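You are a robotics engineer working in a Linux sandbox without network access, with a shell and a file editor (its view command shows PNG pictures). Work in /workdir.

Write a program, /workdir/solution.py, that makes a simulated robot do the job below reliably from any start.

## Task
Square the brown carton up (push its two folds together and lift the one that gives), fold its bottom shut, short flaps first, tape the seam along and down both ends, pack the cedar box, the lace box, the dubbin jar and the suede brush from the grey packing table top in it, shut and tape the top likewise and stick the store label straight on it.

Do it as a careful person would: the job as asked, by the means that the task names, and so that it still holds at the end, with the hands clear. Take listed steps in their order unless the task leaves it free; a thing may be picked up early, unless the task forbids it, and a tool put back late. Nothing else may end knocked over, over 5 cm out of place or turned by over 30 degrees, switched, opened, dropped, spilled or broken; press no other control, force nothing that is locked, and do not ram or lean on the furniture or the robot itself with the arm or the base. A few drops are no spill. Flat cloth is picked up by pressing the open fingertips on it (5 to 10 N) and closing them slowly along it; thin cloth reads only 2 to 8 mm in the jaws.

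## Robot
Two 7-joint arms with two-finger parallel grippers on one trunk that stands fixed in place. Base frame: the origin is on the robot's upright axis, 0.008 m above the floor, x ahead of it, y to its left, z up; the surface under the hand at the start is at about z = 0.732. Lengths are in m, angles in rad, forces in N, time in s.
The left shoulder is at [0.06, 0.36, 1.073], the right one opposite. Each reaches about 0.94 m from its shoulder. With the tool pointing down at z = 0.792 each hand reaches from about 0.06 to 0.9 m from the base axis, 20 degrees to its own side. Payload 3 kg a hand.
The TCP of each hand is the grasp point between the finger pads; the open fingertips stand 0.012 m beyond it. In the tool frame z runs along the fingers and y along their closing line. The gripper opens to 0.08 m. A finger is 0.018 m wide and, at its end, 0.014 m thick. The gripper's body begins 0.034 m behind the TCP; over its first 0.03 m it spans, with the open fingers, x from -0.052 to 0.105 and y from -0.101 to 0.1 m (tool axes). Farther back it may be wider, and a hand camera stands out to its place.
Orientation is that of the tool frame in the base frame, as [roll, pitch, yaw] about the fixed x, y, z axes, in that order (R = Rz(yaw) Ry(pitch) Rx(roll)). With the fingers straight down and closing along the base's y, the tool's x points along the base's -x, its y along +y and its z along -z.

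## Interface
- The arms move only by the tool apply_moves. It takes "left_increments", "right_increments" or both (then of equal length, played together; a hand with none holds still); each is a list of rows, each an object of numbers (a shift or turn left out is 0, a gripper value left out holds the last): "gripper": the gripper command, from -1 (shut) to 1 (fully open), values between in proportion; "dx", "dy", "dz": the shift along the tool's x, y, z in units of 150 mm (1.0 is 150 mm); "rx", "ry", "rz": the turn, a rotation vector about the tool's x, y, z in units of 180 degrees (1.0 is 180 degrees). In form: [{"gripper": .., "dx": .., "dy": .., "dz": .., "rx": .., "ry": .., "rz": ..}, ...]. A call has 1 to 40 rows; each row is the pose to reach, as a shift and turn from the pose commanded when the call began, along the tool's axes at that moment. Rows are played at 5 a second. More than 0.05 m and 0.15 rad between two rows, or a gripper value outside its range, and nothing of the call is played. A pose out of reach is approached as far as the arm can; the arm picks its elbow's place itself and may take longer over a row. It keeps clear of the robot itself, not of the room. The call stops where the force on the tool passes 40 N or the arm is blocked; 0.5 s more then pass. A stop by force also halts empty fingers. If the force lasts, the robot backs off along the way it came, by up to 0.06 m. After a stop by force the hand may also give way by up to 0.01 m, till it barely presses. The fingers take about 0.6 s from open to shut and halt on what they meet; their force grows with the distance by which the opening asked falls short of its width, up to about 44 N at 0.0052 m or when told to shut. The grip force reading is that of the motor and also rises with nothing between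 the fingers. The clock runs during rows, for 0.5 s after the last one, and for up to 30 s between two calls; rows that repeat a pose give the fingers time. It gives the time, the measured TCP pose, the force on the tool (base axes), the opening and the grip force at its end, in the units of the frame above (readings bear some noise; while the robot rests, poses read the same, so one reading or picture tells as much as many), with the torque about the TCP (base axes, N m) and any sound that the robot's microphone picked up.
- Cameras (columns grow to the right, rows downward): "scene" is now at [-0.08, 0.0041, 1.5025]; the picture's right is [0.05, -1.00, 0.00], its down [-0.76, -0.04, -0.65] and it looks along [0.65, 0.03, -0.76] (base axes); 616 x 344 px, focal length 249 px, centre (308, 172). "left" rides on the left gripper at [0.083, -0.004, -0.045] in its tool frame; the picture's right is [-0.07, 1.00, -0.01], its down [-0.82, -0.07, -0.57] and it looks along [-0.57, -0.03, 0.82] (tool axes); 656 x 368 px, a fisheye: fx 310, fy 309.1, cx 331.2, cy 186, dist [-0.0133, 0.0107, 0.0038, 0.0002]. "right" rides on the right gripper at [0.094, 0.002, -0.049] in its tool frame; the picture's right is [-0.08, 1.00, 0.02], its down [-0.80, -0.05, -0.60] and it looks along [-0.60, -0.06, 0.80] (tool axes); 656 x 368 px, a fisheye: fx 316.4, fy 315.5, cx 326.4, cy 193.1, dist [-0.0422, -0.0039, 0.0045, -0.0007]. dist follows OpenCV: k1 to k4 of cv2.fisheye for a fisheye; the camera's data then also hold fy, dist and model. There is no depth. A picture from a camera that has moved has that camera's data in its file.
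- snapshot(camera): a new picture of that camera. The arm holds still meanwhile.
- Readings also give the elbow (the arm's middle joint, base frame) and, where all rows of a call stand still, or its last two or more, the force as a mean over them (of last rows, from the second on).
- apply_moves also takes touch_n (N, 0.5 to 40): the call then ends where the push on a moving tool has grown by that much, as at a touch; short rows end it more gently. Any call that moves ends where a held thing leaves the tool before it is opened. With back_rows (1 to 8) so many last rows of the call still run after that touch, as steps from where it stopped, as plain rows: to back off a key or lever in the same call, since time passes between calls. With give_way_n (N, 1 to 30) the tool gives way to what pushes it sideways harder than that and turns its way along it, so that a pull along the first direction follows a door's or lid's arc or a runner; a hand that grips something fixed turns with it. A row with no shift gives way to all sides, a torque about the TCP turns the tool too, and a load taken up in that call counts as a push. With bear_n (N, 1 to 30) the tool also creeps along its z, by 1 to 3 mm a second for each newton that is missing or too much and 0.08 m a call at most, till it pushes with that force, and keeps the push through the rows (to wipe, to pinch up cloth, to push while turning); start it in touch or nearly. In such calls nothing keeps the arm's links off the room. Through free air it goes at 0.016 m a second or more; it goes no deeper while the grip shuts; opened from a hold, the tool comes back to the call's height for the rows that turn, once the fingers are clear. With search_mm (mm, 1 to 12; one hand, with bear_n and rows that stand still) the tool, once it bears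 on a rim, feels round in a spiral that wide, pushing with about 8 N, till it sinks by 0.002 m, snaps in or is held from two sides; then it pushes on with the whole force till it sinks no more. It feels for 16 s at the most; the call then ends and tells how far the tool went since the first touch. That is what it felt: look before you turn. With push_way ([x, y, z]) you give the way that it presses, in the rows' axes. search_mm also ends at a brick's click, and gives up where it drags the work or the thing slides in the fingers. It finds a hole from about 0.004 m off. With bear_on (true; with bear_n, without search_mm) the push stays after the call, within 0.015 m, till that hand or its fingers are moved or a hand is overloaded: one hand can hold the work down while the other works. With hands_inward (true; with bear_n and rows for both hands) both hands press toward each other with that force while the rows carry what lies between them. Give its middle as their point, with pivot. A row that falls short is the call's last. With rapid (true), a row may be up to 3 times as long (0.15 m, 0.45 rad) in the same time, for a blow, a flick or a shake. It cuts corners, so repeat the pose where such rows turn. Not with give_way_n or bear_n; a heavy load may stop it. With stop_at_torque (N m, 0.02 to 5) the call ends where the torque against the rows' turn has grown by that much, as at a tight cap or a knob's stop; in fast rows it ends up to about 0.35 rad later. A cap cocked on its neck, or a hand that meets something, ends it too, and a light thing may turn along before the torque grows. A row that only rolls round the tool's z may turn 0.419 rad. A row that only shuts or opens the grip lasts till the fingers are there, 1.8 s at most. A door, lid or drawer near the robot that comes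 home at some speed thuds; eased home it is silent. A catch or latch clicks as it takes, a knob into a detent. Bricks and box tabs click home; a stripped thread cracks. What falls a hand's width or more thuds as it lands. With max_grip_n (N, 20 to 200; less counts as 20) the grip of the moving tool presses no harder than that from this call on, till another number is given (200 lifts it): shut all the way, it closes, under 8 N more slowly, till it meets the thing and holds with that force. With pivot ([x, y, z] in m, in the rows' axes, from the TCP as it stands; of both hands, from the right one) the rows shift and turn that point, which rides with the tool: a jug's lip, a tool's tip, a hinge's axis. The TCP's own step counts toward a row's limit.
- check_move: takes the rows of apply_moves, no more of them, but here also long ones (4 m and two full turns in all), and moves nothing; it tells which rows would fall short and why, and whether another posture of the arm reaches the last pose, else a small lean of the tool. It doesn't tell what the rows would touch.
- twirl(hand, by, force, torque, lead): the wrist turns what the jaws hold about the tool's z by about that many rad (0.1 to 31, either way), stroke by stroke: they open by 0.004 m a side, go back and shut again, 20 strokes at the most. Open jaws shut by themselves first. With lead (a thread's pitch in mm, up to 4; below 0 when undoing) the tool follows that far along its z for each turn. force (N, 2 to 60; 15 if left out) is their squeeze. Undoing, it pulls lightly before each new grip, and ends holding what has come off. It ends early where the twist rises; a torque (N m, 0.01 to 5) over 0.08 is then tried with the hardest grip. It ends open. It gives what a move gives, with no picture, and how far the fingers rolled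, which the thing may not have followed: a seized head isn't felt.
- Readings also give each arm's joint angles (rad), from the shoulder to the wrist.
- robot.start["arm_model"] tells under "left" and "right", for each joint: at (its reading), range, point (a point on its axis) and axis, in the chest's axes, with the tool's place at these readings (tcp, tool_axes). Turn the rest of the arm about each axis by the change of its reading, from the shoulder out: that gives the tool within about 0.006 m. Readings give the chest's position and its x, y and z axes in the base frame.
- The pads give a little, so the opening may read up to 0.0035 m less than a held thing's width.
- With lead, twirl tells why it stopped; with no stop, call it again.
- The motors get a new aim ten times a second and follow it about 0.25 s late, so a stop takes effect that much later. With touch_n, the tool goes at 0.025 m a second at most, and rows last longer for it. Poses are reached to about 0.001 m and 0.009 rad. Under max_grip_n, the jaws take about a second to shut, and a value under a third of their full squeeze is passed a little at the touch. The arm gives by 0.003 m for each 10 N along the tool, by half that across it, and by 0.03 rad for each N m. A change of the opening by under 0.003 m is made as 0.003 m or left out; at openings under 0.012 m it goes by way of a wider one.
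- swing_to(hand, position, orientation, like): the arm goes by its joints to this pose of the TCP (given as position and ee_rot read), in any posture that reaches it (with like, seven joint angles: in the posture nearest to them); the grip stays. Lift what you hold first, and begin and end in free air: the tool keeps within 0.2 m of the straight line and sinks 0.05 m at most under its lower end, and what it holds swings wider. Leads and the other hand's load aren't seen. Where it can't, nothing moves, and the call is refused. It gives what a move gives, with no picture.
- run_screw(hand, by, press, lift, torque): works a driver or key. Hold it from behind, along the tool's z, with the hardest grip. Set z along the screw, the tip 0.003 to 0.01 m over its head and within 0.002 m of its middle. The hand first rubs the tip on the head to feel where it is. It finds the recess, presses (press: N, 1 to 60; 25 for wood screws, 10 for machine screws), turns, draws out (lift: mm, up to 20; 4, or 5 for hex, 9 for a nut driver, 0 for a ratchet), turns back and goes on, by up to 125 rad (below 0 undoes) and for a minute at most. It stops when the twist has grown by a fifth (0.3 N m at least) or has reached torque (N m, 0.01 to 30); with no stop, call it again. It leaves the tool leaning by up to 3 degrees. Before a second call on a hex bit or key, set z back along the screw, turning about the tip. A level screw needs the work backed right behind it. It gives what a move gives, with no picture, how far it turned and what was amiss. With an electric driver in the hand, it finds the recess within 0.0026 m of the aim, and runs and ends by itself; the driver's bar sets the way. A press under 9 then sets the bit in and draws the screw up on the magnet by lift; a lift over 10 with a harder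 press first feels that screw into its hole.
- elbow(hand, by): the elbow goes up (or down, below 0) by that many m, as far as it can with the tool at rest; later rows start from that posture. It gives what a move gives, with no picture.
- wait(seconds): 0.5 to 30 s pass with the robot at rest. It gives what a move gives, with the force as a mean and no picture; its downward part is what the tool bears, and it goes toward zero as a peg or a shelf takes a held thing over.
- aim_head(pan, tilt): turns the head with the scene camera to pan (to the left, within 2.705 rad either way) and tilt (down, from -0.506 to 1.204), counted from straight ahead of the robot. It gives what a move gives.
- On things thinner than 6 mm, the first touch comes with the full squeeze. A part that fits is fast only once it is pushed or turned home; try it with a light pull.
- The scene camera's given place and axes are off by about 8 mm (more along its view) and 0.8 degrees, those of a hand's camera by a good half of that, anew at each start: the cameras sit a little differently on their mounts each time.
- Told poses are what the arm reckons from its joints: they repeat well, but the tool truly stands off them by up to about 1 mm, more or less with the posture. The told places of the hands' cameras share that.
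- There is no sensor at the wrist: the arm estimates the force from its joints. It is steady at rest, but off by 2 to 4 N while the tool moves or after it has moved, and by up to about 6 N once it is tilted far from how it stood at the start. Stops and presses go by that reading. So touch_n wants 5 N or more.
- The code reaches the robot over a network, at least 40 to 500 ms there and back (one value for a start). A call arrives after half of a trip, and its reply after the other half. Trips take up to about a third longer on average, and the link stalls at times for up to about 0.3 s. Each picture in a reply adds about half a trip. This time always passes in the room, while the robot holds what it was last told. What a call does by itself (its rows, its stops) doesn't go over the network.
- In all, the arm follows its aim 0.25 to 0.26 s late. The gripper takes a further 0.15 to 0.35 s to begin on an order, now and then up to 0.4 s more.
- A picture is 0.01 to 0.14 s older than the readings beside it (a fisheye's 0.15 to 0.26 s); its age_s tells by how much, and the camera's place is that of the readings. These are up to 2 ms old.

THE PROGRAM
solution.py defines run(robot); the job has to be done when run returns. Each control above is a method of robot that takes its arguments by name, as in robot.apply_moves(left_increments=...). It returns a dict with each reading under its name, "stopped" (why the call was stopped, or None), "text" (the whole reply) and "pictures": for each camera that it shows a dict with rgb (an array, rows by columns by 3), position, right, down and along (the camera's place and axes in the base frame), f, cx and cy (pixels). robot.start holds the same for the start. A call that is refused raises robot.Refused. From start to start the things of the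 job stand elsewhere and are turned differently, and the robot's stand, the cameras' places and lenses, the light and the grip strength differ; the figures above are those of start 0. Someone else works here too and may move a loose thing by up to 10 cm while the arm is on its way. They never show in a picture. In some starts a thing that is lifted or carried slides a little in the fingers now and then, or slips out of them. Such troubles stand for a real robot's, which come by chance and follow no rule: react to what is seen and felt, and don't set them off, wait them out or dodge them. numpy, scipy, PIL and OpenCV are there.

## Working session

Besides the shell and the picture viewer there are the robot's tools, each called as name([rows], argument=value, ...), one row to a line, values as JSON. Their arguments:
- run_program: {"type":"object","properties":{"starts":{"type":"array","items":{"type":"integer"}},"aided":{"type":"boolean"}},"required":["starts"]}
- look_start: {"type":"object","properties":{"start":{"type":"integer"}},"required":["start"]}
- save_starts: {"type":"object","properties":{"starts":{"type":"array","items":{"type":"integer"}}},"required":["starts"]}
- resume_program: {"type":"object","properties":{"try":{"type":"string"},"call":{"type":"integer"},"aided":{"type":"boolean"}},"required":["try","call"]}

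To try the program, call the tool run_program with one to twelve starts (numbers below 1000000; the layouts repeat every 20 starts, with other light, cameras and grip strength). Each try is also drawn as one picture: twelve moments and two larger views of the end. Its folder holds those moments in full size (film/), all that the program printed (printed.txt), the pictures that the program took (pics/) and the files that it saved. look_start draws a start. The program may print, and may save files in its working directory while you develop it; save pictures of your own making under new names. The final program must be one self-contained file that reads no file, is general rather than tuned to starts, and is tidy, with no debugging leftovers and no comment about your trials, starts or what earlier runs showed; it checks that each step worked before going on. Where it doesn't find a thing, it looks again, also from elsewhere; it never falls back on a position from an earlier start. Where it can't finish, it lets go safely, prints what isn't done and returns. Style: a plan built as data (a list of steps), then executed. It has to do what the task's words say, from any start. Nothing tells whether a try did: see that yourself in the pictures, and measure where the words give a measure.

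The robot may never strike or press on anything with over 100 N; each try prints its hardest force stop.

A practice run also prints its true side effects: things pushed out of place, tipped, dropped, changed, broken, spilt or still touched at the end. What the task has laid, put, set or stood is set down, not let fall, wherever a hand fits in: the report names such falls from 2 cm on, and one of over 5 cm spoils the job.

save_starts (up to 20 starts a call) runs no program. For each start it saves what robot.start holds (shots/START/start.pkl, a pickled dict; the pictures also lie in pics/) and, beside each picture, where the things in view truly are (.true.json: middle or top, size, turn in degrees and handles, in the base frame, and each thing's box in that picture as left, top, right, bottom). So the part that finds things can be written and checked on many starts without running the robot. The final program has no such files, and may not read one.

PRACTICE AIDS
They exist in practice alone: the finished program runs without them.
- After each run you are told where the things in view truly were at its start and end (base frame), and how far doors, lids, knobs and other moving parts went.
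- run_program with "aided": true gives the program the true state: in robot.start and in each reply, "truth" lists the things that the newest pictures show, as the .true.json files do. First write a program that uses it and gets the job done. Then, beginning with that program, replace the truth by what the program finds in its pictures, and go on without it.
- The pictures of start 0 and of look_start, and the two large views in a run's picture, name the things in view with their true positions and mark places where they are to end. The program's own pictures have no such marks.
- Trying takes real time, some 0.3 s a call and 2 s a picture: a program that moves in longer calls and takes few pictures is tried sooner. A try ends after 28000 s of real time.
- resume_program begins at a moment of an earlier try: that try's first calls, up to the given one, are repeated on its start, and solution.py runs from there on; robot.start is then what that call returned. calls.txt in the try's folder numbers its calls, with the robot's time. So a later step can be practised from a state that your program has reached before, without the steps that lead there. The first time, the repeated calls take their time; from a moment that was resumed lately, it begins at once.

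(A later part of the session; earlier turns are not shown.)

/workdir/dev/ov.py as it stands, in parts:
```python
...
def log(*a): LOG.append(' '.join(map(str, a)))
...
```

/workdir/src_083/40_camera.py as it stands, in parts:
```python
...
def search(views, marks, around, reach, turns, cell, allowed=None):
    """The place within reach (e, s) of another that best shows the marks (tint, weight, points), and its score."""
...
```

run_program(starts=[111,112,114,118,100,101,102,103], aided=true)

```text
start 111: the program ran to its end; ended at 537 s after 292 calls; force stops 2, the hardest at 58 N; side effects: none; picture: runs/084_start111/film.png
truly, at the start (base frame, m): brown carton middle [0.45, 0.145, 0.746], turned -98.0 degrees; cedar box middle [0.512, 0.431, 0.762], turned -165.0 degrees; brown carton inside top [0.406, 0.151, 0.823], turned -98.0 degrees; lace box middle [0.611, 0.337, 0.757], turned 40.0 degrees; dubbin jar middle [0.468, 0.33, 0.767], turned -58.0 degrees; suede brush middle [0.721, 0.472, 0.76], turned -84.0 degrees; store label middle [0.523, -0.374, 0.819], turned -116.0 degrees; brown carton back top flap middle [0.518, -0.016, 0.755], turned to 0.0 degrees (shut 90.0, open 0.0); brown carton back wall middle [0.43, -0.004, 0.755], turned to 178.0 degrees (shut 90.0, open 0.0); brown carton back bottom flap middle [0.342, 0.009, 0.755], turned to 0.0 degrees (shut 90.0, open 0.0); brown carton front top flap middle [0.538, 0.132, 0.746], turned to 0.0 degrees (shut 90.0, open 0.0); brown carton left top flap middle [0.539, 0.168, 0.753], turned to 0.0 degrees (shut 90.0, open 0.0); brown carton left wall middle [0.455, 0.18, 0.753], turned to 2.0 degrees (shut 90.0, open 0.0); brown carton front bottom flap middle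 [0.363, 0.157, 0.746], turned to 0.0 degrees (shut 90.0, open 0.0); brown carton left bottom flap middle [0.371, 0.191, 0.753], turned to 0.0 degrees (shut 90.0, open 0.0); red tape gun middle [0.551, -0.207, 0.773], turned -17.0 degrees
truly, at the end (base frame, m): brown carton middle [0.683, 0.037, 0.871], turned 24.0 degrees; cedar box middle [0.512, 0.431, 0.762], turned -165.0 degrees; brown carton inside top [0.651, 0.107, 0.915], turned 24.0 degrees; lace box middle [0.619, 0.354, 0.757], turned 59.0 degrees; dubbin jar middle [0.468, 0.33, 0.767], turned -58.0 degrees; suede brush middle [0.671, 0.479, 0.76], turned -86.0 degrees; store label middle [0.523, -0.374, 0.819], turned -116.0 degrees; brown carton left bottom flap middle [0.588, 0.077, 0.918], turned to 90.0 degrees (shut 90.0, open 0.0); brown carton front bottom flap middle [0.667, 0.072, 0.921], turned to 90.3 degrees (shut 90.0, open 0.0); brown carton back bottom flap middle [0.641, 0.145, 0.921], turned to 90.2 degrees (shut 90.0, open 0.0); brown carton left wall middle [0.552, 0.063, 0.871], turned to 87.5 degrees (shut 90.0, open 0.0); brown carton back wall middle [0.626, 0.18, 0.871], turned to 92.5 degrees (shut 90.0, open 0.0); brown carton left top flap middle [0.552, 0.063, 0.786], turned to -0.1 degrees (shut 90.0, open 0.0); red tape gun middle [0.395, -0.051, 0.794], turned 178.0 degrees; brown carton back top flap middle [0.626, 0.179, 0.782], turned to 0.8 degrees (shut 90.0, open 0.0); leaflet middle [0.888, 0.031, 0.877], turned -83.0 degrees
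truly, parts that move: brown carton back top flap turns from 90 (shut) to 0 (open) degrees: 0 at the start, -0.6 to 0.8 on the way, 0.8 at the end; brown carton back wall turns from 90 (shut) to 0 (open) degrees: 178 at the start, 52.8 to 178 on the way, 92.5 at the end; brown carton back bottom flap turns from 90 (shut) to 0 (open) degrees: 0 at the start, -1.9 to 90.3 on the way, 90.2 at the end; brown carton front top flap turns from 90 (shut) to 0 (open) degrees: 0 at the start, -0.5 to 6.1 on the way, 0.7 at the end; brown carton left top flap turns from 90 (shut) to 0 (open) degrees: 0 at the start, -0.1 to 0 on the way, -0.1 at the end; brown carton left wall turns from 90 (shut) to 0 (open) degrees: 2 at the start, 2 to 127.2 on the way, 87.5 at the end; brown carton front bottom flap turns from 90 (shut) to 0 (open) degrees: 0 at the start, -2.4 to 90.3 on the way, 90.3 at the end; brown carton left bottom flap turns from 90 (shut) to 0 (open) degrees: 0 at the start, 0 to 97 on the way, 90 at the end
Trying to tape the bottom: the roller does not bear on the carton
While freeing the right hand: stopped in row 3 (left hand): the arm was blocked (hand on something outside); the commanded pose is now the measured one
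Trying to tape the bottom: out of reach
While freeing the right hand: out of reach
While freeing the left hand: out of reach
While raising the left hand: out of reach
While raising the right hand: out of reach
Trying to tape the bottom: out of reach
While freeing the right hand: out of reach
While freeing the left hand: out of reach
While raising the left hand: stopped in row 3 (left hand): the force on the tool passed its limit at 46 N (the readings are from after the stop) (hand on the other arm); the commanded pose is now the measured one
While raising the right hand: out of reach
Trying to tape the bottom: out of reach
While freeing the right hand: out of reach
While raising the left hand: out of reach
While raising the right hand: out of reach
Trying to tape the bottom: out of reach
While freeing the right hand: out of reach
While freeing the left hand: out of reach
While raising the left hand: out of reach
While raising the right hand: out of reach
Trying to tape the bottom: out of reach
While freeing the right hand: out of reach
While freeing the left hand: out of reach
While raising the left hand: stopped in row 3 (left hand): the force on the tool passed its limit at 58 N (the readings are from after the stop) (hand on the other arm); the commanded pose is now the measured one
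While raising the right hand: out of reach
Not done: tape the bottom; turn the carton over; bend the long top flaps out; pack the suede brush; pack the cedar box; pack the lace box; pack the dubbin jar; fold the short top flaps; fold the long top flaps; tape the top; stick the label on; take the hands away

start 112: the program ran to its end; ended at 876 s after 433 calls; force stops 0; side effects: none; picture: runs/084_start112/film.png
truly, at the start (base frame, m): brown carton middle [0.72, 0.135, 0.744], turned -95.0 degrees; cedar box middle [0.682, 0.476, 0.76], turned 164.0 degrees; brown carton inside top [0.675, 0.138, 0.82], turned -95.0 degrees; lace box middle [0.671, 0.33, 0.755], turned -168.0 degrees; dubbin jar middle [0.519, 0.325, 0.764], turned 5.0 degrees; suede brush middle [0.545, 0.449, 0.758], turned -54.0 degrees; store label middle [0.863, -0.385, 0.817], turned -73.0 degrees; brown carton back bottom flap middle [0.619, -0.007, 0.753], turned to 0.0 degrees (shut 90.0, open 0.0); brown carton back wall middle [0.707, -0.015, 0.753], turned to 178.0 degrees (shut 90.0, open 0.0); brown carton front bottom flap middle [0.631, 0.142, 0.744], turned to 0.0 degrees (shut 90.0, open 0.0); brown carton left bottom flap middle [0.638, 0.177, 0.75], turned to 0.0 degrees (shut 90.0, open 0.0); brown carton back top flap middle [0.796, -0.022, 0.753], turned to 0.0 degrees (shut 90.0, open 0.0); brown carton left wall middle [0.722, 0.17, 0.75], turned to 2.0 degrees (shut 90.0, open 0.0)
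truly, at the end (base frame, m): brown carton middle [0.608, -0.007, 0.794], turned -176.0 degrees; store label middle [0.602, 0.03, 0.847], turned -84.0 degrees
truly, parts that move: brown carton back bottom flap turns from 90 (shut) to 0 (open) degrees: 0 at the start, -2 to 90.3 on the way, 90.1 at the end; brown carton back wall turns from 90 (shut) to 0 (open) degrees: 178 at the start, 52.3 to 178 on the way, 92.6 at the end; brown carton front bottom flap turns from 90 (shut) to 0 (open) degrees: 0 at the start, -2.4 to 90.3 on the way, 90 at the end; brown carton left bottom flap turns from 90 (shut) to 0 (open) degrees: 0 at the start, 0 to 97 on the way, 89.8 at the end; brown carton back top flap turns from 90 (shut) to 0 (open) degrees: 0 at the start, -49.2 to 90.3 on the way, 90.2 at the end; brown carton left wall turns from 90 (shut) to 0 (open) degrees: 2 at the start, 2 to 127.7 on the way, 87.4 at the end; brown carton right bottom flap turns from 90 (shut) to 0 (open) degrees: -0 at the start, -0 to 98.4 on the way, 89.8 at the end; brown carton left top flap turns from 90 (shut) to 0 (open) degrees: 0 at the start, 0 to 97.4 on the way, 90 at the end
The carton is packed, taped and labelled.

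start 114: the program ran to its end; ended at 751 s after 467 calls; force stops 0; side effects: none; picture: runs/084_start114/film.png
truly, at the start (base frame, m): brown carton middle [0.674, 0.003, 0.739], turned -76.0 degrees; cedar box middle [0.731, 0.35, 0.755], turned 171.0 degrees; brown carton inside top [0.631, -0.008, 0.815], turned -76.0 degrees; lace box middle [0.766, 0.243, 0.75], turned 123.0 degrees; dubbin jar middle [0.424, 0.098, 0.759], turned -125.0 degrees; suede brush middle [0.583, 0.23, 0.753], turned -171.0 degrees; store label middle [0.383, -0.528, 0.812], turned -118.0 degrees; brown carton back bottom flap middle [0.624, -0.164, 0.748], turned to 0.0 degrees (shut 90.0, open 0.0); red tape gun middle [0.549, -0.37, 0.766], turned -45.0 degrees; brown carton back wall middle [0.71, -0.142, 0.748], turned to 178.0 degrees (shut 90.0, open 0.0); brown carton front bottom flap middle [0.588, -0.018, 0.739], turned to 0.0 degrees (shut 90.0, open 0.0); brown carton left bottom flap middle [0.583, 0.017, 0.745], turned to 0.0 degrees (shut 90.0, open 0.0); brown carton back top flap middle [0.797, -0.121, 0.748], turned to 0.0 degrees (shut 90.0, open 0.0); brown carton left wall middle [0.666, 0.037, 0.745], turned to 2.0 degrees (shut 90.0, open 0.0); label feeder middle [0.417, -0.546, 0.774], turned -118.0 degrees; brown carton front top flap middle [0.76, 0.025, 0.739], turned to 0.0 degrees (shut 90.0, open 0.0)
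truly, at the end (base frame, m): brown carton middle [0.554, -0.009, 0.863], turned 3.0 degrees; cedar box middle [0.731, 0.35, 0.755], turned 171.0 degrees; brown carton inside top [0.549, 0.068, 0.908], turned 3.0 degrees; lace box middle [0.453, 0.433, 0.75], turned 178.0 degrees; dubbin jar middle [0.413, -0.167, 0.759], turned -100.0 degrees; suede brush middle [0.45, 0.352, 0.753], turned 178.0 degrees; store label middle [0.383, -0.528, 0.812], turned -118.0 degrees; brown carton left bottom flap middle [0.479, 0.063, 0.91], turned to 90.0 degrees (shut 90.0, open 0.0); brown carton front bottom flap middle [0.552, 0.029, 0.914], turned to 90.3 degrees (shut 90.0, open 0.0); brown carton back bottom flap middle [0.554, 0.107, 0.914], turned to 90.3 degrees (shut 90.0, open 0.0); brown carton right bottom flap middle [0.626, 0.074, 0.91], turned to 90.0 degrees (shut 90.0, open 0.0); brown carton left wall middle [0.441, 0.062, 0.863], turned to 87.4 degrees (shut 90.0, open 0.0); brown carton back wall middle [0.552, 0.145, 0.863], turned to 92.6 degrees (shut 90.0, open 0.0); brown carton right wall middle [0.664, 0.074, 0.863], turned to 87.4 degrees (shut 90.0, open 0.0); brown carton left top flap middle [0.441, 0.062, 0.778], turned to 0.0 degrees (shut 90.0, open 0.0); brown carton front top flap middle [0.554, -0.008, 0.775], turned to 1.6 degrees (shut 90.0, open 0.0)
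truly, parts that move: brown carton back bottom flap turns from 90 (shut) to 0 (open) degrees: 0 at the start, -2 to 90.3 on the way, 90.3 at the end; brown carton back wall turns from 90 (shut) to 0 (open) degrees: 178 at the start, 52.8 to 178 on the way, 92.6 at the end; brown carton front bottom flap turns from 90 (shut) to 0 (open) degrees: 0 at the start, -2.3 to 90.3 on the way, 90.3 at the end; brown carton left bottom flap turns from 90 (shut) to 0 (open) degrees: 0 at the start, 0 to 98.6 on the way, 90 at the end; brown carton back top flap turns from 90 (shut) to 0 (open) degrees: 0 at the start, -1.2 to 0.6 on the way, -1.1 at the end; brown carton left wall turns from 90 (shut) to 0 (open) degrees: 2 at the start, 2 to 127.2 on the way, 87.4 at the end; brown carton front top flap turns from 90 (shut) to 0 (open) degrees: 0 at the start, 0 to 5.5 on the way, 1.6 at the end; brown carton right bottom flap turns from 90 (shut) to 0 (open) degrees: -0 at the start, -0 to 96.8 on the way, 90 at the end
Trying to square the carton up: the carton does not stay open
Trying to square the carton up: the carton does not stay open
Trying to tape the bottom: the right hand is empty
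Trying to tape the bottom: the tape gun does not stay where it is seen
Trying to tape the bottom: the tape gun is nowhere to be seen
Trying to tape the bottom: the tape gun is nowhere to be seen
Trying to tape the bottom: the tape gun is nowhere to be seen
Trying to tape the bottom: the tape gun is nowhere to be seen
Not done: tape the bottom; turn the carton over; bend the long top flaps out; pack the suede brush; pack the cedar box; pack the lace box; pack the dubbin jar; fold the short top flaps; fold the long top flaps; tape the top; stick the label on; take the hands away

start 118: the program ran to its end; ended at 415 s after 262 calls; force stops 6, the hardest at 61 N; side effects: none; picture: runs/084_start118/film.png
truly, at the start (base frame, m): brown carton middle [0.603, 0.359, 0.734], turned -67.0 degrees; cedar box middle [0.501, 0.753, 0.75], turned 26.0 degrees; brown carton inside top [0.562, 0.342, 0.81], turned -67.0 degrees; lace box middle [0.61, 0.561, 0.745], turned -102.0 degrees; dubbin jar middle [0.422, 0.525, 0.754], turned -81.0 degrees; suede brush middle [0.36, 0.639, 0.748], turned 148.0 degrees; store label middle [0.725, -0.202, 0.807], turned -43.0 degrees; red tape gun middle [0.625, 0.023, 0.761], turned -8.0 degrees; brown carton back bottom flap middle [0.579, 0.187, 0.743], turned to 0.0 degrees (shut 90.0, open 0.0); brown carton back wall middle [0.661, 0.221, 0.743], turned to 178.0 degrees (shut 90.0, open 0.0); brown carton left bottom flap middle [0.511, 0.359, 0.74], turned to 0.0 degrees (shut 90.0, open 0.0); brown carton left wall middle [0.589, 0.392, 0.74], turned to 2.0 degrees (shut 90.0, open 0.0); brown carton front bottom flap middle [0.521, 0.325, 0.734], turned to 0.0 degrees (shut 90.0, open 0.0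); brown carton back top flap middle [0.743, 0.255, 0.743], turned to 0.0 degrees (shut 90.0, open 0.0); brown carton left top flap middle [0.668, 0.424, 0.74], turned to 0.0 degrees (shut 90.0, open 0.0); brown carton front top flap middle [0.685, 0.394, 0.734], turned to 0.0 degrees (shut 90.0, open 0.0)
truly, at the end (base frame, m): brown carton middle [0.502, 0.096, 0.858], turned 5.0 degrees; cedar box middle [0.501, 0.753, 0.75], turned 26.0 degrees; brown carton inside top [0.496, 0.173, 0.903], turned 5.0 degrees; lace box middle [0.613, 0.583, 0.745], turned -108.0 degrees; dubbin jar middle [0.488, 0.598, 0.754], turned -77.0 degrees; suede brush middle [0.36, 0.639, 0.748], turned 148.0 degrees; store label middle [0.725, -0.202, 0.807], turned -43.0 degrees; brown carton front bottom flap middle [0.499, 0.127, 0.932], turned to 52.9 degrees (shut 90.0, open 0.0); brown carton back bottom flap middle [0.499, 0.219, 0.932], turned to 53.0 degrees (shut 90.0, open 0.0); brown carton left bottom flap middle [0.426, 0.166, 0.906], turned to 88.8 degrees (shut 90.0, open 0.0); brown carton left wall middle [0.387, 0.164, 0.858], turned to 87.5 degrees (shut 90.0, open 0.0); brown carton right bottom flap middle [0.572, 0.18, 0.906], turned to 88.8 degrees (shut 90.0, open 0.0); brown carton back wall middle [0.496, 0.25, 0.858], turned to 92.5 degrees (shut 90.0, open 0.0); brown carton right wall middle [0.61, 0.182, 0.858], turned to 87.5 degrees (shut 90.0, open 0.0); brown carton left top flap middle [0.387, 0.164, 0.774], turned to -0.0 degrees (shut 90.0, open 0.0); brown carton front top flap middle [0.502, 0.097, 0.77], turned to 1.2 degrees (shut 90.0, open 0.0)
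truly, parts that move: brown carton back bottom flap turns from 90 (shut) to 0 (open) degrees: 0 at the start, -2 to 90.3 on the way, 53 at the end; brown carton back wall turns from 90 (shut) to 0 (open) degrees: 178 at the start, 53 to 178 on the way, 92.5 at the end; brown carton left bottom flap turns from 90 (shut) to 0 (open) degrees: 0 at the start, 0 to 98.3 on the way, 88.8 at the end; brown carton left wall turns from 90 (shut) to 0 (open) degrees: 2 at the start, 2 to 127 on the way, 87.5 at the end; brown carton front bottom flap turns from 90 (shut) to 0 (open) degrees: 0 at the start, -2.5 to 90.3 on the way, 52.9 at the end; brown carton back top flap turns from 90 (shut) to 0 (open) degrees: 0 at the start, -0.2 to 1.3 on the way, 0.8 at the end; brown carton left top flap turns from 90 (shut) to 0 (open) degrees: 0 at the start, 0 to 0 on the way, -0 at the end; brown carton front top flap turns from 90 (shut) to 0 (open) degrees: 0 at the start, 0 to 7.7 on the way, 1.2 at the end
Trying to tape the bottom: stopped in row 5 (right hand): the force on the tool passed its limit at 60 N (the readings are from after the stop); the commanded pose is now the measured one
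While raising the left hand: out of reach
Trying to tape the bottom: stopped in row 5 (right hand): the force on the tool passed its limit at 56 N (the readings are from after the stop); the commanded pose is now the measured one
Trying to tape the bottom: stopped in row 5 (right hand): the force on the tool passed its limit at 52 N (the readings are from after the stop); the commanded pose is now the measured one
Trying to tape the bottom: stopped in row 5 (right hand): the force on the tool passed its limit at 61 N (the readings are from after the stop); the commanded pose is now the measured one
While raising the left hand: out of reach
Trying to tape the bottom: stopped in row 5 (right hand): the force on the tool passed its limit at 51 N (the readings are from after the stop); the commanded pose is now the measured one
While raising the left hand: out of reach
Trying to tape the bottom: stopped in row 5 (right hand): the force on the tool passed its limit at 61 N (the readings are from after the stop); the commanded pose is now the measured one
While raising the left hand: out of reach
Not done: tape the bottom; turn the carton over; bend the long top flaps out; pack the suede brush; pack the cedar box; pack the lace box; pack the dubbin jar; fold the short top flaps; fold the long top flaps; tape the top; stick the label on; take the hands away

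start 100: the program ran to its end; ended at 1810 s after 872 calls; force stops 0; side effects: none; picture: runs/084_start100/film.png
truly, at the start (base frame, m): brown carton middle [0.487, 0.106, 0.734], turned -2.0 degrees; cedar box middle [0.541, 0.416, 0.75], turned -110.0 degrees; brown carton inside top [0.485, 0.061, 0.81], turned -2.0 degrees; lace box middle [0.725, 0.322, 0.745], turned -136.0 degrees; dubbin jar middle [0.53, 0.291, 0.754], turned -115.0 degrees; suede brush middle [0.418, 0.425, 0.748], turned 98.0 degrees; store label middle [0.503, -0.375, 0.807], turned -97.0 degrees; brown carton left bottom flap middle [0.448, 0.022, 0.74], turned to 0.0 degrees (shut 90.0, open 0.0); brown carton front bottom flap middle [0.483, 0.017, 0.734], turned to 0.0 degrees (shut 90.0, open 0.0); red tape gun middle [0.563, -0.223, 0.761], turned -9.0 degrees; brown carton back bottom flap middle [0.633, 0.01, 0.743], turned to 0.0 degrees (shut 90.0, open 0.0); brown carton left wall middle [0.452, 0.107, 0.74], turned to 2.0 degrees (shut 90.0, open 0.0); brown carton left top flap middle [0.455, 0.192, 0.74], turned to 0.0 degrees (shut 90.0, open 0.0); brown carton front top flap middle [0.49, 0.194, 0.734], turned to 0.0 degrees (shut 90.0, open 0.0); brown carton back wall middle [0.636, 0.099, 0.743], turned to 178.0 degrees (shut 90.0, open 0.0); brown carton back top flap middle [0.64, 0.188, 0.743], turned to 0.0 degrees (shut 90.0, open 0.0)
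truly, at the end (base frame, m): brown carton middle [0.588, 0.001, 0.784], turned 179.0 degrees; store label middle [0.582, 0.041, 0.837], turned -91.0 degrees; label feeder middle [0.54, -0.38, 0.769], turned -97.0 degrees
truly, parts that move: brown carton left bottom flap turns from 90 (shut) to 0 (open) degrees: 0 at the start, 0 to 96.4 on the way, 89.7 at the end; brown carton front bottom flap turns from 90 (shut) to 0 (open) degrees: 0 at the start, -2.5 to 90.3 on the way, 90 at the end; brown carton back bottom flap turns from 90 (shut) to 0 (open) degrees: 0 at the start, -2 to 90.3 on the way, 90.1 at the end; brown carton left wall turns from 90 (shut) to 0 (open) degrees: 2 at the start, 2 to 126.9 on the way, 87.5 at the end; brown carton left top flap turns from 90 (shut) to 0 (open) degrees: 0 at the start, 0 to 97 on the way, 90 at the end; brown carton front top flap turns from 90 (shut) to 0 (open) degrees: 0 at the start, -49.5 to 90.3 on the way, 90.3 at the end; brown carton back wall turns from 90 (shut) to 0 (open) degrees: 178 at the start, 53.1 to 178 on the way, 92.5 at the end; brown carton back top flap turns from 90 (shut) to 0 (open) degrees: 0 at the start, -49.5 to 90.3 on the way, 90.2 at the end
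Trying to make room on the table: the hand has no room at the lace box
Trying to tape the bottom: the tape does not run down both ends
Trying to tape the bottom: the tape does not run down both ends
Trying to tape the bottom: the tape does not run down both ends
Trying to tape the top: the tape does not run down both ends
Trying to tape the top: the tape does not run down both ends
Trying to tape the top: the tape does not run down both ends
The carton is packed, taped and labelled.

start 101: the program ran to its end; ended at 1115 s after 593 calls; force stops 0; side effects: none; picture: runs/084_start101/film.png
truly, at the start (base frame, m): brown carton middle [0.515, 0.169, 0.734], turned -74.0 degrees; cedar box middle [0.598, 0.547, 0.75], turned 110.0 degrees; brown carton inside top [0.472, 0.157, 0.81], turned -74.0 degrees; lace box middle [0.615, 0.388, 0.745], turned 10.0 degrees; dubbin jar middle [0.738, 0.258, 0.754], turned 43.0 degrees; suede brush middle [0.496, 0.493, 0.748], turned -139.0 degrees; store label middle [0.676, -0.384, 0.807], turned -62.0 degrees; brown carton back top flap middle [0.642, 0.05, 0.743], turned to 0.0 degrees (shut 90.0, open 0.0); brown carton back wall middle [0.557, 0.025, 0.743], turned to 178.0 degrees (shut 90.0, open 0.0); red tape gun middle [0.684, -0.185, 0.761], turned -5.0 degrees; brown carton back bottom flap middle [0.471, 0.001, 0.743], turned to 0.0 degrees (shut 90.0, open 0.0); brown carton front top flap middle [0.601, 0.194, 0.734], turned to 0.0 degrees (shut 90.0, open 0.0); brown carton left top flap middle [0.587, 0.226, 0.74], turned to 0.0 degrees (shut 90.0, open 0.0); brown carton left wall middle [0.506, 0.203, 0.74], turned to 2.0 degrees (shut 90.0, open 0.0); brown carton front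 bottom flap middle [0.43, 0.145, 0.734], turned to 0.0 degrees (shut 90.0, open 0.0); brown carton left bottom flap middle [0.424, 0.18, 0.74], turned to 0.0 degrees (shut 90.0, open 0.0)
truly, at the end (base frame, m): brown carton middle [0.556, 0.003, 0.784], turned -175.0 degrees; store label middle [0.545, 0.042, 0.837], turned -85.0 degrees
truly, parts that move: brown carton back top flap turns from 90 (shut) to 0 (open) degrees: 0 at the start, -49.2 to 90.3 on the way, 90.3 at the end; brown carton back wall turns from 90 (shut) to 0 (open) degrees: 178 at the start, 53.3 to 178 on the way, 92.5 at the end; brown carton back bottom flap turns from 90 (shut) to 0 (open) degrees: 0 at the start, -1.9 to 90.3 on the way, 90 at the end; brown carton front top flap turns from 90 (shut) to 0 (open) degrees: 0 at the start, -49.9 to 90.3 on the way, 90.3 at the end; brown carton left top flap turns from 90 (shut) to 0 (open) degrees: 0 at the start, 0 to 97.8 on the way, 90 at the end; brown carton left wall turns from 90 (shut) to 0 (open) degrees: 2 at the start, 2 to 126.7 on the way, 87.5 at the end; brown carton front bottom flap turns from 90 (shut) to 0 (open) degrees: 0 at the start, -2.4 to 90.3 on the way, 90 at the end; brown carton left bottom flap turns from 90 (shut) to 0 (open) degrees: 0 at the start, 0 to 96.1 on the way, 89.7 at the end
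Trying to tape the top: the tape does not run down both ends
Trying to tape the top: the tape does not run down both ends
Trying to tape the top: the tape does not run down both ends
The carton is packed, taped and labelled.

start 102: the program ran to its end; ended at 510 s after 314 calls; force stops 0; side effects: kit carton left is still touched; kit carton left top is still touched; picture: runs/084_start102/film.png
truly, at the start (base frame, m): brown carton middle [0.48, 0.045, 0.747], turned -123.0 degrees; cedar box middle [0.675, 0.282, 0.764], turned -102.0 degrees; brown carton inside top [0.442, 0.069, 0.824], turned -123.0 degrees; lace box middle [0.53, 0.223, 0.759], turned 180.0 degrees; dubbin jar middle [0.372, 0.351, 0.768], turned 45.0 degrees; suede brush middle [0.531, 0.36, 0.762], turned 37.0 degrees; store label middle [0.419, -0.533, 0.821], turned -97.0 degrees; brown carton back top flap middle [0.472, -0.129, 0.757], turned to 0.0 degrees (shut 90.0, open 0.0); brown carton back wall middle [0.398, -0.081, 0.757], turned to 178.0 degrees (shut 90.0, open 0.0); brown carton front top flap middle [0.554, -0.004, 0.747], turned to 0.0 degrees (shut 90.0, open 0.0); brown carton left top flap middle [0.57, 0.027, 0.754], turned to 0.0 degrees (shut 90.0, open 0.0); leaflet middle [0.757, -0.116, 0.878], turned -107.0 degrees; brown carton left wall middle [0.499, 0.074, 0.754], turned to 2.0 degrees (shut 90.0, open 0.0); brown carton back bottom flap middle [0.323, -0.032, 0.757], turned to 0.0 degrees (shut 90.0, open 0.0); brown carton left bottom flap middle [0.428, 0.121, 0.754], turned to 0.0 degrees (shut 90.0, open 0.0); brown carton right bottom flap middle [0.307, -0.064, 0.75], turned to -0.0 degrees (shut 90.0, open 0.0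)
truly, at the end (base frame, m): brown carton middle [0.202, 0.108, 0.858], turned 0.0 degrees; cedar box middle [0.676, 0.303, 0.764], turned 170.0 degrees; lace box middle [0.693, 0.403, 0.759], turned 170.0 degrees; dubbin jar middle [0.372, 0.351, 0.768], turned 45.0 degrees; suede brush middle [0.572, 0.383, 0.762], turned 79.0 degrees; store label middle [0.419, -0.533, 0.821], turned -97.0 degrees; brown carton right wall middle [0.285, 0.185, 0.933], turned to 89.9 degrees (shut 90.0, open 0.0); brown carton right top flap middle [0.345, 0.177, 0.873], turned to 1.3 degrees (shut 90.0, open 0.0); brown carton right bottom flap middle [0.224, 0.189, 0.94], turned to 87.1 degrees (shut 90.0, open 0.0); red tape gun middle [0.532, -0.128, 0.773], turned -155.0 degrees; brown carton back bottom flap middle [0.157, 0.239, 0.902], turned to 51.5 degrees (shut 90.0, open 0.0)
truly, parts that move: brown carton back top flap turns from 90 (shut) to 0 (open) degrees: 0 at the start, -0.5 to 0.7 on the way, 0.4 at the end; brown carton back wall turns from 90 (shut) to 0 (open) degrees: 178 at the start, 52.8 to 178 on the way, 90.1 at the end; brown carton front top flap turns from 90 (shut) to 0 (open) degrees: 0 at the start, 0 to 7.4 on the way, 0.8 at the end; brown carton left top flap turns from 90 (shut) to 0 (open) degrees: 0 at the start, 0 to 0 on the way, -0 at the end; brown carton left wall turns from 90 (shut) to 0 (open) degrees: 2 at the start, 2 to 127.2 on the way, 89.9 at the end; brown carton back bottom flap turns from 90 (shut) to 0 (open) degrees: 0 at the start, -1.8 to 90.3 on the way, 51.5 at the end; brown carton left bottom flap turns from 90 (shut) to 0 (open) degrees: 0 at the start, 0 to 96.7 on the way, 87.1 at the end; brown carton right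 bottom flap turns from 90 (shut) to 0 (open) degrees: -0 at the start, -0 to 98 on the way, 87.1 at the end
Trying to tape the bottom: the roller does not bear on the carton
While freeing the right hand: stopped in row 3 (left hand): the arm was blocked; the commanded pose is now the measured one
Trying to tape the bottom: the carton does not look as it should
Trying to tape the bottom: the carton does not look as it should
Trying to tape the bottom: the carton does not look as it should
Trying to tape the bottom: the carton does not look as it should
Trying to tape the bottom: the carton does not look as it should
Not done: tape the bottom; turn the carton over; bend the long top flaps out; pack the suede brush; pack the cedar box; pack the lace box; pack the dubbin jar; fold the short top flaps; fold the long top flaps; tape the top; stick the label on; take the hands away

start 103: the program ran to its end; ended at 756 s after 410 calls; force stops 0; side effects: kit gun on the floor; picture: runs/084_start103/film.png
truly, at the start (base frame, m): cedar box middle [0.641, 0.515, 0.763], turned -10.0 degrees; brown carton inside top [0.641, 0.315, 0.823], turned -173.0 degrees; lace box middle [0.527, 0.458, 0.758], turned -99.0 degrees; dubbin jar middle [0.558, 0.667, 0.767], turned 76.0 degrees; suede brush middle [0.43, 0.589, 0.761], turned -93.0 degrees; store label middle [0.671, -0.254, 0.82], turned -76.0 degrees; brown carton back top flap middle [0.508, 0.164, 0.756], turned to 0.0 degrees (shut 90.0, open 0.0); brown carton right top flap middle [0.473, 0.164, 0.749], turned to -0.0 degrees (shut 90.0, open 0.0); brown carton front top flap middle [0.657, 0.182, 0.747], turned to 0.0 degrees (shut 90.0, open 0.0); brown carton left top flap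 middle [0.691, 0.19, 0.753], turned to 0.0 degrees (shut 90.0, open 0.0); brown carton back wall middle [0.498, 0.252, 0.756], turned to 178.0 degrees (shut 90.0, open 0.0); red tape gun middle [0.643, -0.103, 0.774], turned 24.0 degrees; brown carton right wall middle [0.463, 0.248, 0.749], turned to 2.0 degrees (shut 90.0, open 0.0); brown carton right bottom flap middle [0.453, 0.332, 0.749], turned to -0.0 degrees (shut 90.0, open 0.0); brown carton left wall middle [0.681, 0.274, 0.753], turned to 2.0 degrees (shut 90.0, open 0.0); brown carton back bottom flap middle [0.487, 0.34, 0.756], turned to 0.0 degrees (shut 90.0, open 0.0)
truly, at the end (base frame, m): brown carton middle [0.655, 0.134, 0.871], turned 26.0 degrees; cedar box middle [0.641, 0.515, 0.763], turned -10.0 degrees; brown carton inside top [0.622, 0.203, 0.916], turned 26.0 degrees; lace box middle [0.425, 0.456, 0.758], turned -168.0 degrees; dubbin jar middle [0.558, 0.667, 0.767], turned 76.0 degrees; suede brush middle [0.43, 0.589, 0.761], turned -93.0 degrees; store label middle [0.671, -0.254, 0.82], turned -76.0 degrees; brown carton left bottom flap middle [0.559, 0.171, 0.918], turned to 90.0 degrees (shut 90.0, open 0.0); brown carton front bottom flap middle [0.639, 0.168, 0.922], turned to 90.3 degrees (shut 90.0, open 0.0); brown carton back bottom flap middle [0.611, 0.24, 0.922], turned to 90.3 degrees (shut 90.0, open 0.0); brown carton left wall middle [0.524, 0.156, 0.871], turned to 87.6 degrees (shut 90.0, open 0.0); brown carton back wall middle [0.594, 0.275, 0.871], turned to 92.4 degrees (shut 90.0, open 0.0); brown carton left top flap middle [0.524, 0.156, 0.787], turned to -0.1 degrees (shut 90.0, open 0.0); brown carton front top flap middle [0.655, 0.135, 0.783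], turned to 1.4 degrees (shut 90.0, open 0.0); brown carton back top flap middle [0.594, 0.275, 0.783], turned to -0.1 degrees (shut 90.0, open 0.0)
truly, parts that move: brown carton back top flap turns from 90 (shut) to 0 (open) degrees: 0 at the start, -0.6 to 1.2 on the way, -0.1 at the end; brown carton right top flap turns from 90 (shut) to 0 (open) degrees: -0 at the start, -0.1 to -0 on the way, -0.1 at the end; brown carton front top flap turns from 90 (shut) to 0 (open) degrees: 0 at the start, 0 to 7.6 on the way, 1.4 at the end; brown carton left top flap turns from 90 (shut) to 0 (open) degrees: 0 at the start, -0.1 to 0 on the way, -0.1 at the end; brown carton back wall turns from 90 (shut) to 0 (open) degrees: 178 at the start, 52.9 to 178 on the way, 92.4 at the end; brown carton right wall turns from 90 (shut) to 0 (open) degrees: 2 at the start, 2 to 127.1 on the way, 87.6 at the end; brown carton right bottom flap turns from 90 (shut) to 0 (open) degrees: -0 at the start, -0.1 to 96.5 on the way, 90 at the end; brown carton left wall turns from 90 (shut) to 0 (open) degrees: 2 at the start, 2 to 127.1 on the way, 87.6 at the end
Trying to tape the bottom: the tape does not run down both ends
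Trying to tape the bottom: the tape does not run down both ends
Trying to tape the bottom: the roller does not bear on the carton
While freeing the right hand: stopped in row 5 (left hand): the arm was blocked (hand on something outside); the commanded pose is now the measured one
Trying to tape the bottom: the tape gun is nowhere to be seen
Trying to tape the bottom: the tape gun is nowhere to be seen
Trying to tape the bottom: the tape gun is nowhere to be seen
Not done: tape the bottom; turn the carton over; bend the long top flaps out; pack the suede brush; pack the cedar box; pack the lace box; pack the dubbin jar; fold the short top flaps; fold the long top flaps; tape the top; stick the label on; take the hands away
```

```bash
cd /workdir; f(){ sed -E 's/ l\*? \[[^r]*//' | cut -c1-140; }; for k in 111 102; do echo == $k; awk '/^STEP 8/{f++} f==1{print} /^FAIL/&&f{exit}' runs/084_start$k/log.txt | grep -B1 -E '^ROLL|GUN' | grep -v '^--' | f | awk '/^  #/{printf "%s %s %s ", $1,$3,substr($0,index($0,"F["));next}{print}' | cut -c1-190; done; for k in 100 101 103; do echo == $k; grep -E '^TAPE' runs/084_start$k/log.txt | awk 'NR%3!=1 || length($0)<40' | grep -E '^.{10,40}$' | tr '\n' ' ' | sed 's/TAPE//g'; echo; done
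```

```text
== 111
#143 L1583r* F[ 2  1 -4] w22.0  ROLL 88 [140.772   0.37  -55.063] give [ 0.772  0.37  -0.063] corr [0. 0. 0.] (-0.046, 0.033)
GUN in hand [-0.048  0.018  0.006] tilt 92
#146 L1585r* F[ 6  1 -4] w22.1  ROLL 88 [123.615  -0.924 -55.366] give [ 5.615 -0.924 -0.366] corr [0. 0. 0.] (-0.046, 0.033)
#147 L1586r* F[ 2  1 -3] w22.0  ROLL 88 [109.965  -0.279  22.287] give [ 0.465 -0.279 -0.213] corr [0. 0. 0.] (-0.046, 0.033)
#148 L1587r* F[ 1  1 -2] w22.0  ROLL 88 [109.51   -0.329  15.066] give [ 0.01  -0.329  0.566] corr [0. 0. 0.] (-0.046, 0.033)
#150 L1592r* F[4 2 9] w22.0  heard: rip, rip ROLL 88 [19.057  2.637 12.736] give [-0.943  2.637  4.236] corr [0. 0. 0.] (np.float64(-0.048524306373240594), 0.033)
#153 L1596r* F[1 1 1] w22.3  heard: rip, rip, rip ROLL 40 [-108.443    1.724    8.347] give [1.057 1.724 2.847] corr [0. 0. 0.] (np.float64(-0.048524306373240594), 0.033)
#157 L1600r* F[ 3  2 -3] w22.1 J4:0.15  ROLL 35 [-135.936    1.359   -6.185] give [-1.936  1.359  0.815] corr [0. 0. 0.] (np.float64(-0.048524306373240594), 0.033)
#158 L1601r* F[-1  2 -3] w22.7  ROLL 35 [-120.333    1.723   -7.659] give [-2.333  1.723 -0.659] corr [0. 0. 0.] (np.float64(-0.048524306373240594), 0.033)
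#159 L1601r* F[ 1  0 -3] w22.9  ROLL 35 [-120.186    1.316   -5.367] give [-0.152  1.316  1.633] corr [-2.033  0.     0.   ] (np.float64(-0.048524306373240594), 0.033)
#160 L1601r* F[ 2  0 -4] w22.9  ROLL 35 [-121.919    1.46    -5.   ] give [-0.633  1.46   2.   ] corr [-3.286  0.     0.   ] (np.float64(-0.048524306373240594), 0.033)
#161 L1601r* F[ 2  2 -2] w22.9  ROLL 35 [-123.487    1.688   -4.867] give [-0.469  1.688  2.133] corr [-5.019 -0.     0.   ] (np.float64(-0.048524306373240594), 0.033)
#162 L1601r* F[ 3  1 -4] w22.9  ROLL 35 [-125.083    1.425   -5.44 ] give [-0.496  1.425  1.56 ] corr [-6.587 -0.     0.   ] (np.float64(-0.048524306373240594), 0.033)
#163 L1601r* F[ 3  2 -4] w22.9  ROLL 35 [-126.381    1.563   -4.933] give [-0.197  1.563  2.067] corr [-8.183  0.     0.   ] (np.float64(-0.048524306373240594), 0.033)
== 102
#171 L1583r* F[-2  0 -5] w22.1  ROLL 88 [139.784   0.242 -54.941] give [-0.216  0.242  0.059] corr [0. 0. 0.] (-0.046, 0.033)
GUN in hand [-0.117  0.017 -0.004] tilt 91
#174 L1585r* F[-2  0 -4] w22.1  ROLL 88 [120.294  -0.293 -54.672] give [ 2.294 -0.293  0.328] corr [0. 0. 0.] (-0.046, 0.033)
#175 L1585r* F[ 1  0 -6] w22.1  ROLL 88 [117.739  -0.389 -55.554] give [ 3.945 -0.389 -0.554] corr [-4.206 -0.     0.   ] (-0.046, 0.033)
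#176 L1585r* F[ 3  1 -5] w22.1  ROLL 88 [116.98   -0.517 -55.568] give [ 5.741 -0.517 -0.568] corr [-6.761  0.     0.   ] (-0.046, 0.033)
#177 L1586r* F[ 4  0 -5] w22.3  heard: rip ROLL 88 [111.142  -0.777  21.746] give [ 8.403 -0.777 -0.754] corr [-6.761  0.     0.   ] (-0.046, 0.033)
#178 L1587r* F[ 3  1 -4] w22.3  ROLL 88 [110.349  -0.578  13.848] give [ 7.61  -0.578 -0.652] corr [-6.761  0.     0.   ] (-0.046, 0.033)
#180 L1592r* F[10  2 -4] w30.8  heard: snap ROLL 88 [26.698 -0.163  9.712] give [13.459 -0.163  1.212] corr [-6.761  0.     0.   ] (np.float64(-0.034887909188737326), 0.033)
#183 L1596r* F[-2  1 -5] w22.1  ROLL 40 [-118.187    0.643    6.704] give [-1.926  0.643  1.204] corr [-6.761  0.     0.   ] (np.float64(-0.034887909188737326), 0.033)
#187 L1600r* F[-2  1 -5] w24.4 J4:0.10  ROLL 35 [-142.478    0.376   -5.917] give [-1.717  0.376  1.083] corr [-6.761  0.     0.   ] (np.float64(-0.034887909188737326), 0.033)
#188 L1601r* F[-3 -1 -5] w24.4 J4:0.13  ROLL 35 [-127.06     0.124   -5.217] give [-2.299  0.124  1.783] corr [-6.761  0.     0.   ] (np.float64(-0.034887909188737326), 0.033)
#189 L1601r* F[-2  1 -5] w24.4 J4:0.10  ROLL 35 [-140.29     0.126   -6.017] give [-2.331  0.126  0.983] corr [-19.96  -0.     0.  ] (np.float64(-0.034887909188737326), 0.033)
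#190 L1601r* F[-2  1 -5] w24.4 J4:0.09  ROLL 35 [-152.995    0.493   -5.717] give [-1.805  0.493  1.283] corr [-33.19   0.     0.  ] (np.float64(-0.034887909188737326), 0.033)
#191 L1601r* F[ 0  0 -5] w24.4 J4:0.07  ROLL 35 [-165.254    0.085   -4.644] give [-1.359  0.085  2.356] corr [-45.895   0.      0.   ] (np.float64(-0.034887909188737326), 0.033)
#192 L1601r* F[-2  1 -5] w23.7 J4:0.05  ROLL 35 [-178.69    -0.371   -5.523] give [-2.536 -0.371  1.477] corr [-58.154  -0.      0.   ] (np.float64(-0.034887909188737326), 0.033)
#193 L1601r* F[-1  0 -4] w23.7 J4:0.05  ROLL 35 [-186.187   -0.06    -5.623] give [-1.496 -0.06   1.377] corr [-66.69   0.     0.  ] (np.float64(-0.034887909188737326), 0.033)
== 100
 [0.47 0.45 0.45 0.45]  [0.79 0.66 0.03 0.02]  [0.48 0.45 0.48 0.5 ]  [0.75 0.7  0.05 0.03]  [0.47 0.46 0.4  0.46]  [0.74 0.67 0.04 0.03]  [0.45 0.47 0.49 0.49]  [0.74 0.66 0.64 0.67]  [0.01 0.04 0.1  0.04]  [0.03 0.06 0.09 0.03]  [0.06 0.05 0.11 0.02]  [0.5  0.51 0.48 0.43]  [0.81 0.76 0.74 0.71] 
== 101
 [0.36 0.33 0.3  0.39]  [0.87 0.91 0.9  0.87]  [0.02 0.02 0.02 0.  ]  [0.02 0.02 0.03 0.03]  [0.41 0.01 0.03 0.02]  [0.39 0.38 0.38 0.34]  [0.92 0.98 0.93 0.92] 
== 103
 [0.12 0.01 0.02 0.01]  [0.09 0.03 0.01 0.02] 
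```

```bash
cd /workdir && cat > dev/tp.py <<'EOF'
"""tp.py run... : one line per taping pass"""
import sys,re,glob
for run in sys.argv[1:]:
  for f in sorted(glob.glob(f'/workdir/runs/{run}*/log.txt')):
    print('==',f.split('/')[-2]); L=open(f).read().split('\n'); out=''
    for i,l in enumerate(L):
        if l.startswith('ROLL'):
            m=re.search(r'r\*? \[.*?\] F\[(.*?)\] w([\d.]+)(.*)',L[i-1]); F=list(map(int,m[1].split())); v=[list(map(float,x.split())) for x in re.findall(r'\[(.*?)\]',l)]
            if abs(v[1][0])>1.9 or abs(v[1][2])>2.5 or not out or 'rip' in m[3]: out+=f" {v[0][0]:.0f},{v[0][2]:.0f}:F{F[0]},{F[2]} g{v[1][0]:.1f} w{m[2][1:]}{' '+'R'*m[3].count('rip') if 'rip' in m[3] else ''}|"
        elif l.startswith('GUN'): out+=f" <{float(l[13:].split()[0])*1000:.0f}>"
        elif l.startswith('TAPE'): out+=' '+''.join('#' if float(x)>.13 else '.' for x in l[6:-1].split())
        elif l.startswith(('STEP','FAIL')) and out: print(out); out=''
EOF
python3 dev/tp.py 084_start100 084_start101 084_start103 084_start112 | cut -c1-330
```

```text
== 084_start100
 141,-55:F1,-2 g0.9 w1.9| <-46> 125,-55:F7,-3 g6.9 w2.0| 109,23:F2,-2 g-0.8 w1.9 R| 20,13:F4,10 g0.4 w1.9 RR| -107,9:F2,5 g2.6 w2.2 RRRR| -122,-10:F-4,-2 g-3.8 w2.2 R| -120,-51:F-2,-2 g-3.0 w2.4| <-47> ################# #### ##..
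 139,-55:F2,-2 g-1.3 w1.9| <-47> 125,-55:F7,-1 g6.6 w2.0| 109,23:F4,-1 g-0.3 w1.9 R| 19,12:F5,5 g-1.2 w1.9 RR| -107,10:F2,4 g2.5 w2.0 RRRR| -123,-8:F-4,-1 g-4.7 w2.0 R| -121,-50:F0,0 g-3.6 w2.2| <-48> ################# #### ##..
 139,-55:F2,-2 g-1.3 w1.9| <-49> 124,-55:F8,-3 g5.9 w2.0| 109,23:F3,-2 g-1.0 w1.9 R| 108,16:F3,4 g-2.0 w1.9 R| 19,12:F4,5 g-0.6 w1.9 RR| -106,11:F3,6 g3.1 w1.9 RRRR| -134,-4:F3,-1 g-0.2 w1.9| -122,-7:F-4,-2 g-3.7 w2.2 R| -120,-50:F0,-1 g-2.9 w2.4| -146,33:F2,-4 g0.4 w2.4| 52,71:F2,-3 g2.2 w1.9| <-50> ################# #### ##..
 140,-54:F3,-2 g0.3 w2.0| <-45> 125,-55:F7,-2 g6.8 w2.0| 110,24:F2,-4 g0.7 w2.0 R| 20,13:F4,10 g-0.0 w2.0 RR| -107,8:F2,4 g2.4 w2.4 RRRR| -121,-9:F-6,-2 g-3.2 w2.4 R| -119,-51:F-2,0 g-2.1 w2.6 R| 52,71:F2,-2 g2.2 w2.0| <-46> ################# #### ####
 141,-55:F2,-2 g1.1 w1.9| <-46> 125,-55:F8,-3 g7.4 w2.0 R| 125,-54:F6,-3 g5.7 w2.0| 22,13:F3,7 g0.3 w1.9 RR| -104,9:F3,3 g3.6 w2.2 RRR| -119,-8:F-3,-3 g-2.9 w2.6 R| 52,70:F2,-3 g2.5 w1.9| <-46> ################# ....
 139,-56:F2,-2 g-0.8 w2.0| <-47> 125,-56:F6,-2 g6.8 w2.2 R| 125,-57:F4,-3 g4.9 w2.2| 21,12:F4,5 g-0.8 w2.0 RR| -106,10:F2,3 g1.4 w2.0 RRR| -121,-7:F-3,-2 g-4.2 w2.4 R| -121,-6:F0,-2 g-2.8 w2.4| -121,-50:F0,-1 g-3.5 w2.4| -146,33:F2,-3 g0.5 w2.4| 52,70:F1,-2 g2.1 w2.0| <-47> ################# ....
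 139,-55:F1,-2 g-0.7 w2.0| <-46> 125,-55:F9,-1 g6.6 w2.2 R| 124,-55:F7,-2 g4.9 w2.2| 20,12:F5,11 g-1.1 w2.0 RR| -106,8:F2,2 g1.8 w2.4 RRR| -121,-10:F-4,-2 g-4.9 w2.2 R| -119,-53:F-1,-1 g-4.0 w2.6| <-47> ################# ....
 140,-55:F2,-3 g-0.2 w1.9| <-47> 125,-56:F7,-1 g6.7 w2.0 R| 109,21:F3,-3 g-0.8 w1.9 RR| 21,13:F2,7 g0.5 w1.9 RR| -106,11:F3,2 g3.2 w2.0 RRR| -123,-8:F-4,-2 g-4.6 w2.0 R| -121,-51:F-2,-1 g-4.2 w2.2 RR| -146,33:F1,-4 g0.2 w2.2| <-47> ################# #### ####
== 084_start101
 140,-53:F-3,-5 g0.4 w2.1| <-47> 124,-54:F3,-4 g6.0 w2.1| 109,24:F0,-5 g-0.1 w2.1 R| 21,12:F1,10 g0.6 w2.1 RR| -107,7:F-2,-1 g2.3 w2.6 RRRRR| -122,-10:F-8,-5 g-3.8 w2.3 R| -120,-52:F-6,-3 g-2.5 w2.6 R| <-47> ################# #### ####
 141,-54:F-3,-5 g0.8 w2.1| <-47> 124,-55:F2,-6 g6.0 w2.1 R| 21,13:F0,9 g0.7 w2.1 RR| -107,8:F-2,2 g2.0 w2.3 RRR| -122,-9:F-7,-4 g-4.4 w2.3 R| -120,-52:F-6,-3 g-3.4 w2.6 R| <-47> ################# ....
 141,-55:F-2,-3 g0.8 w2.1| <-47> 125,-55:F3,-4 g7.1 w2.1 R| 21,12:F-1,7 g0.6 w2.1 RR| -107,7:F-2,-1 g2.1 w2.6 RRRR| -122,-11:F-8,-4 g-4.4 w2.1 R| -120,-54:F-7,-4 g-3.3 w2.3 R| <-48> ################# ....
 140,-54:F-2,-3 g0.4 w2.1| <-50> 124,-55:F2,-5 g6.0 w2.1 R| 109,23:F-1,-5 g-0.3 w2.1 R| 21,12:F-1,9 g0.6 w2.1 RR| -108,7:F-2,1 g1.3 w2.3 RRR| -123,-11:F-9,-5 g-4.7 w2.3 R| -121,-54:F-6,-4 g-4.1 w2.6 R| <-49> ################# #...
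 140,-55:F-2,-3 g-0.0 w2.1| <-47> 124,-56:F1,-4 g6.5 w2.1 R| 109,22:F-2,-4 g-0.7 w2.1 R| 20,13:F-1,6 g-0.2 w2.1 RR| -107,9:F-2,1 g2.0 w2.3 RRR| -123,-10:F-8,-4 g-4.9 w2.1 R| -121,-53:F-6,-4 g-3.7 w2.6 RR| <-48> ################# #### ####
== 084_start103
 140,-54:F3,-3 g0.3 w1.8| <-47> 124,-54:F8,-5 g6.2 w2.2| 124,-54:F6,-4 g3.4 w2.2| 23,13:F5,8 g0.4 w1.8 RR| -106,7:F4,2 g1.4 w2.6 RRRRR| -119,-9:F-1,-4 g-3.3 w2.6| <-49> ################# ....
 140,-55:F4,-3 g0.3 w1.8| <-46> 124,-55:F7,-5 g6.4 w1.8| 20,13:F5,10 g-0.2 w1.8 RR| -108,7:F4,1 g1.0 w2.6 RRRR| -121,-9:F-1,-3 g-2.9 w2.6| <-47> ################# ....
 140,-54:F4,-2 g-0.1 w1.8| <-50> 124,-54:F8,-4 g5.5 w2.2| 123,-54:F6,-4 g3.5 w2.2| 22,13:F5,9 g0.6 w1.8 RR| -106,8:F3,2 g1.2 w2.2 RRRRR| -119,-8:F-2,-3 g-3.1 w3.0|
 <-51>
 <-210> <191> <191> <93> <292> <212>
 <212>
== 084_start112
 140,-54:F-2,-6 g0.2 w2.1| <-47> 125,-54:F2,-7 g6.9 w2.1| 110,23:F-3,-5 g0.6 w2.1 R| 22,13:F0,7 g1.9 w2.1 RR| -106,7:F-3,2 g3.3 w2.4 RRRR| -134,-10:F-3,-5 g-0.2 w2.1| -121,-12:F-7,-5 g-3.5 w2.4 R| -120,-54:F-6,-5 g-2.8 w2.6 R| <-48> ################# #### ####
 140,-55:F-2,-8 g0.0 w2.1| <-46> 125,-55:F1,-5 g6.6 w2.2 R| 109,22:F-3,-5 g-0.4 w2.1 RR| 22,13:F-2,8 g1.8 w2.1 RR| -106,8:F-2,1 g3.4 w2.4 RRR| -122,-12:F-7,-4 g-3.9 w2.4 R| -121,-54:F-6,-5 g-3.8 w2.6 RR| <-48> ################# #### ####
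```

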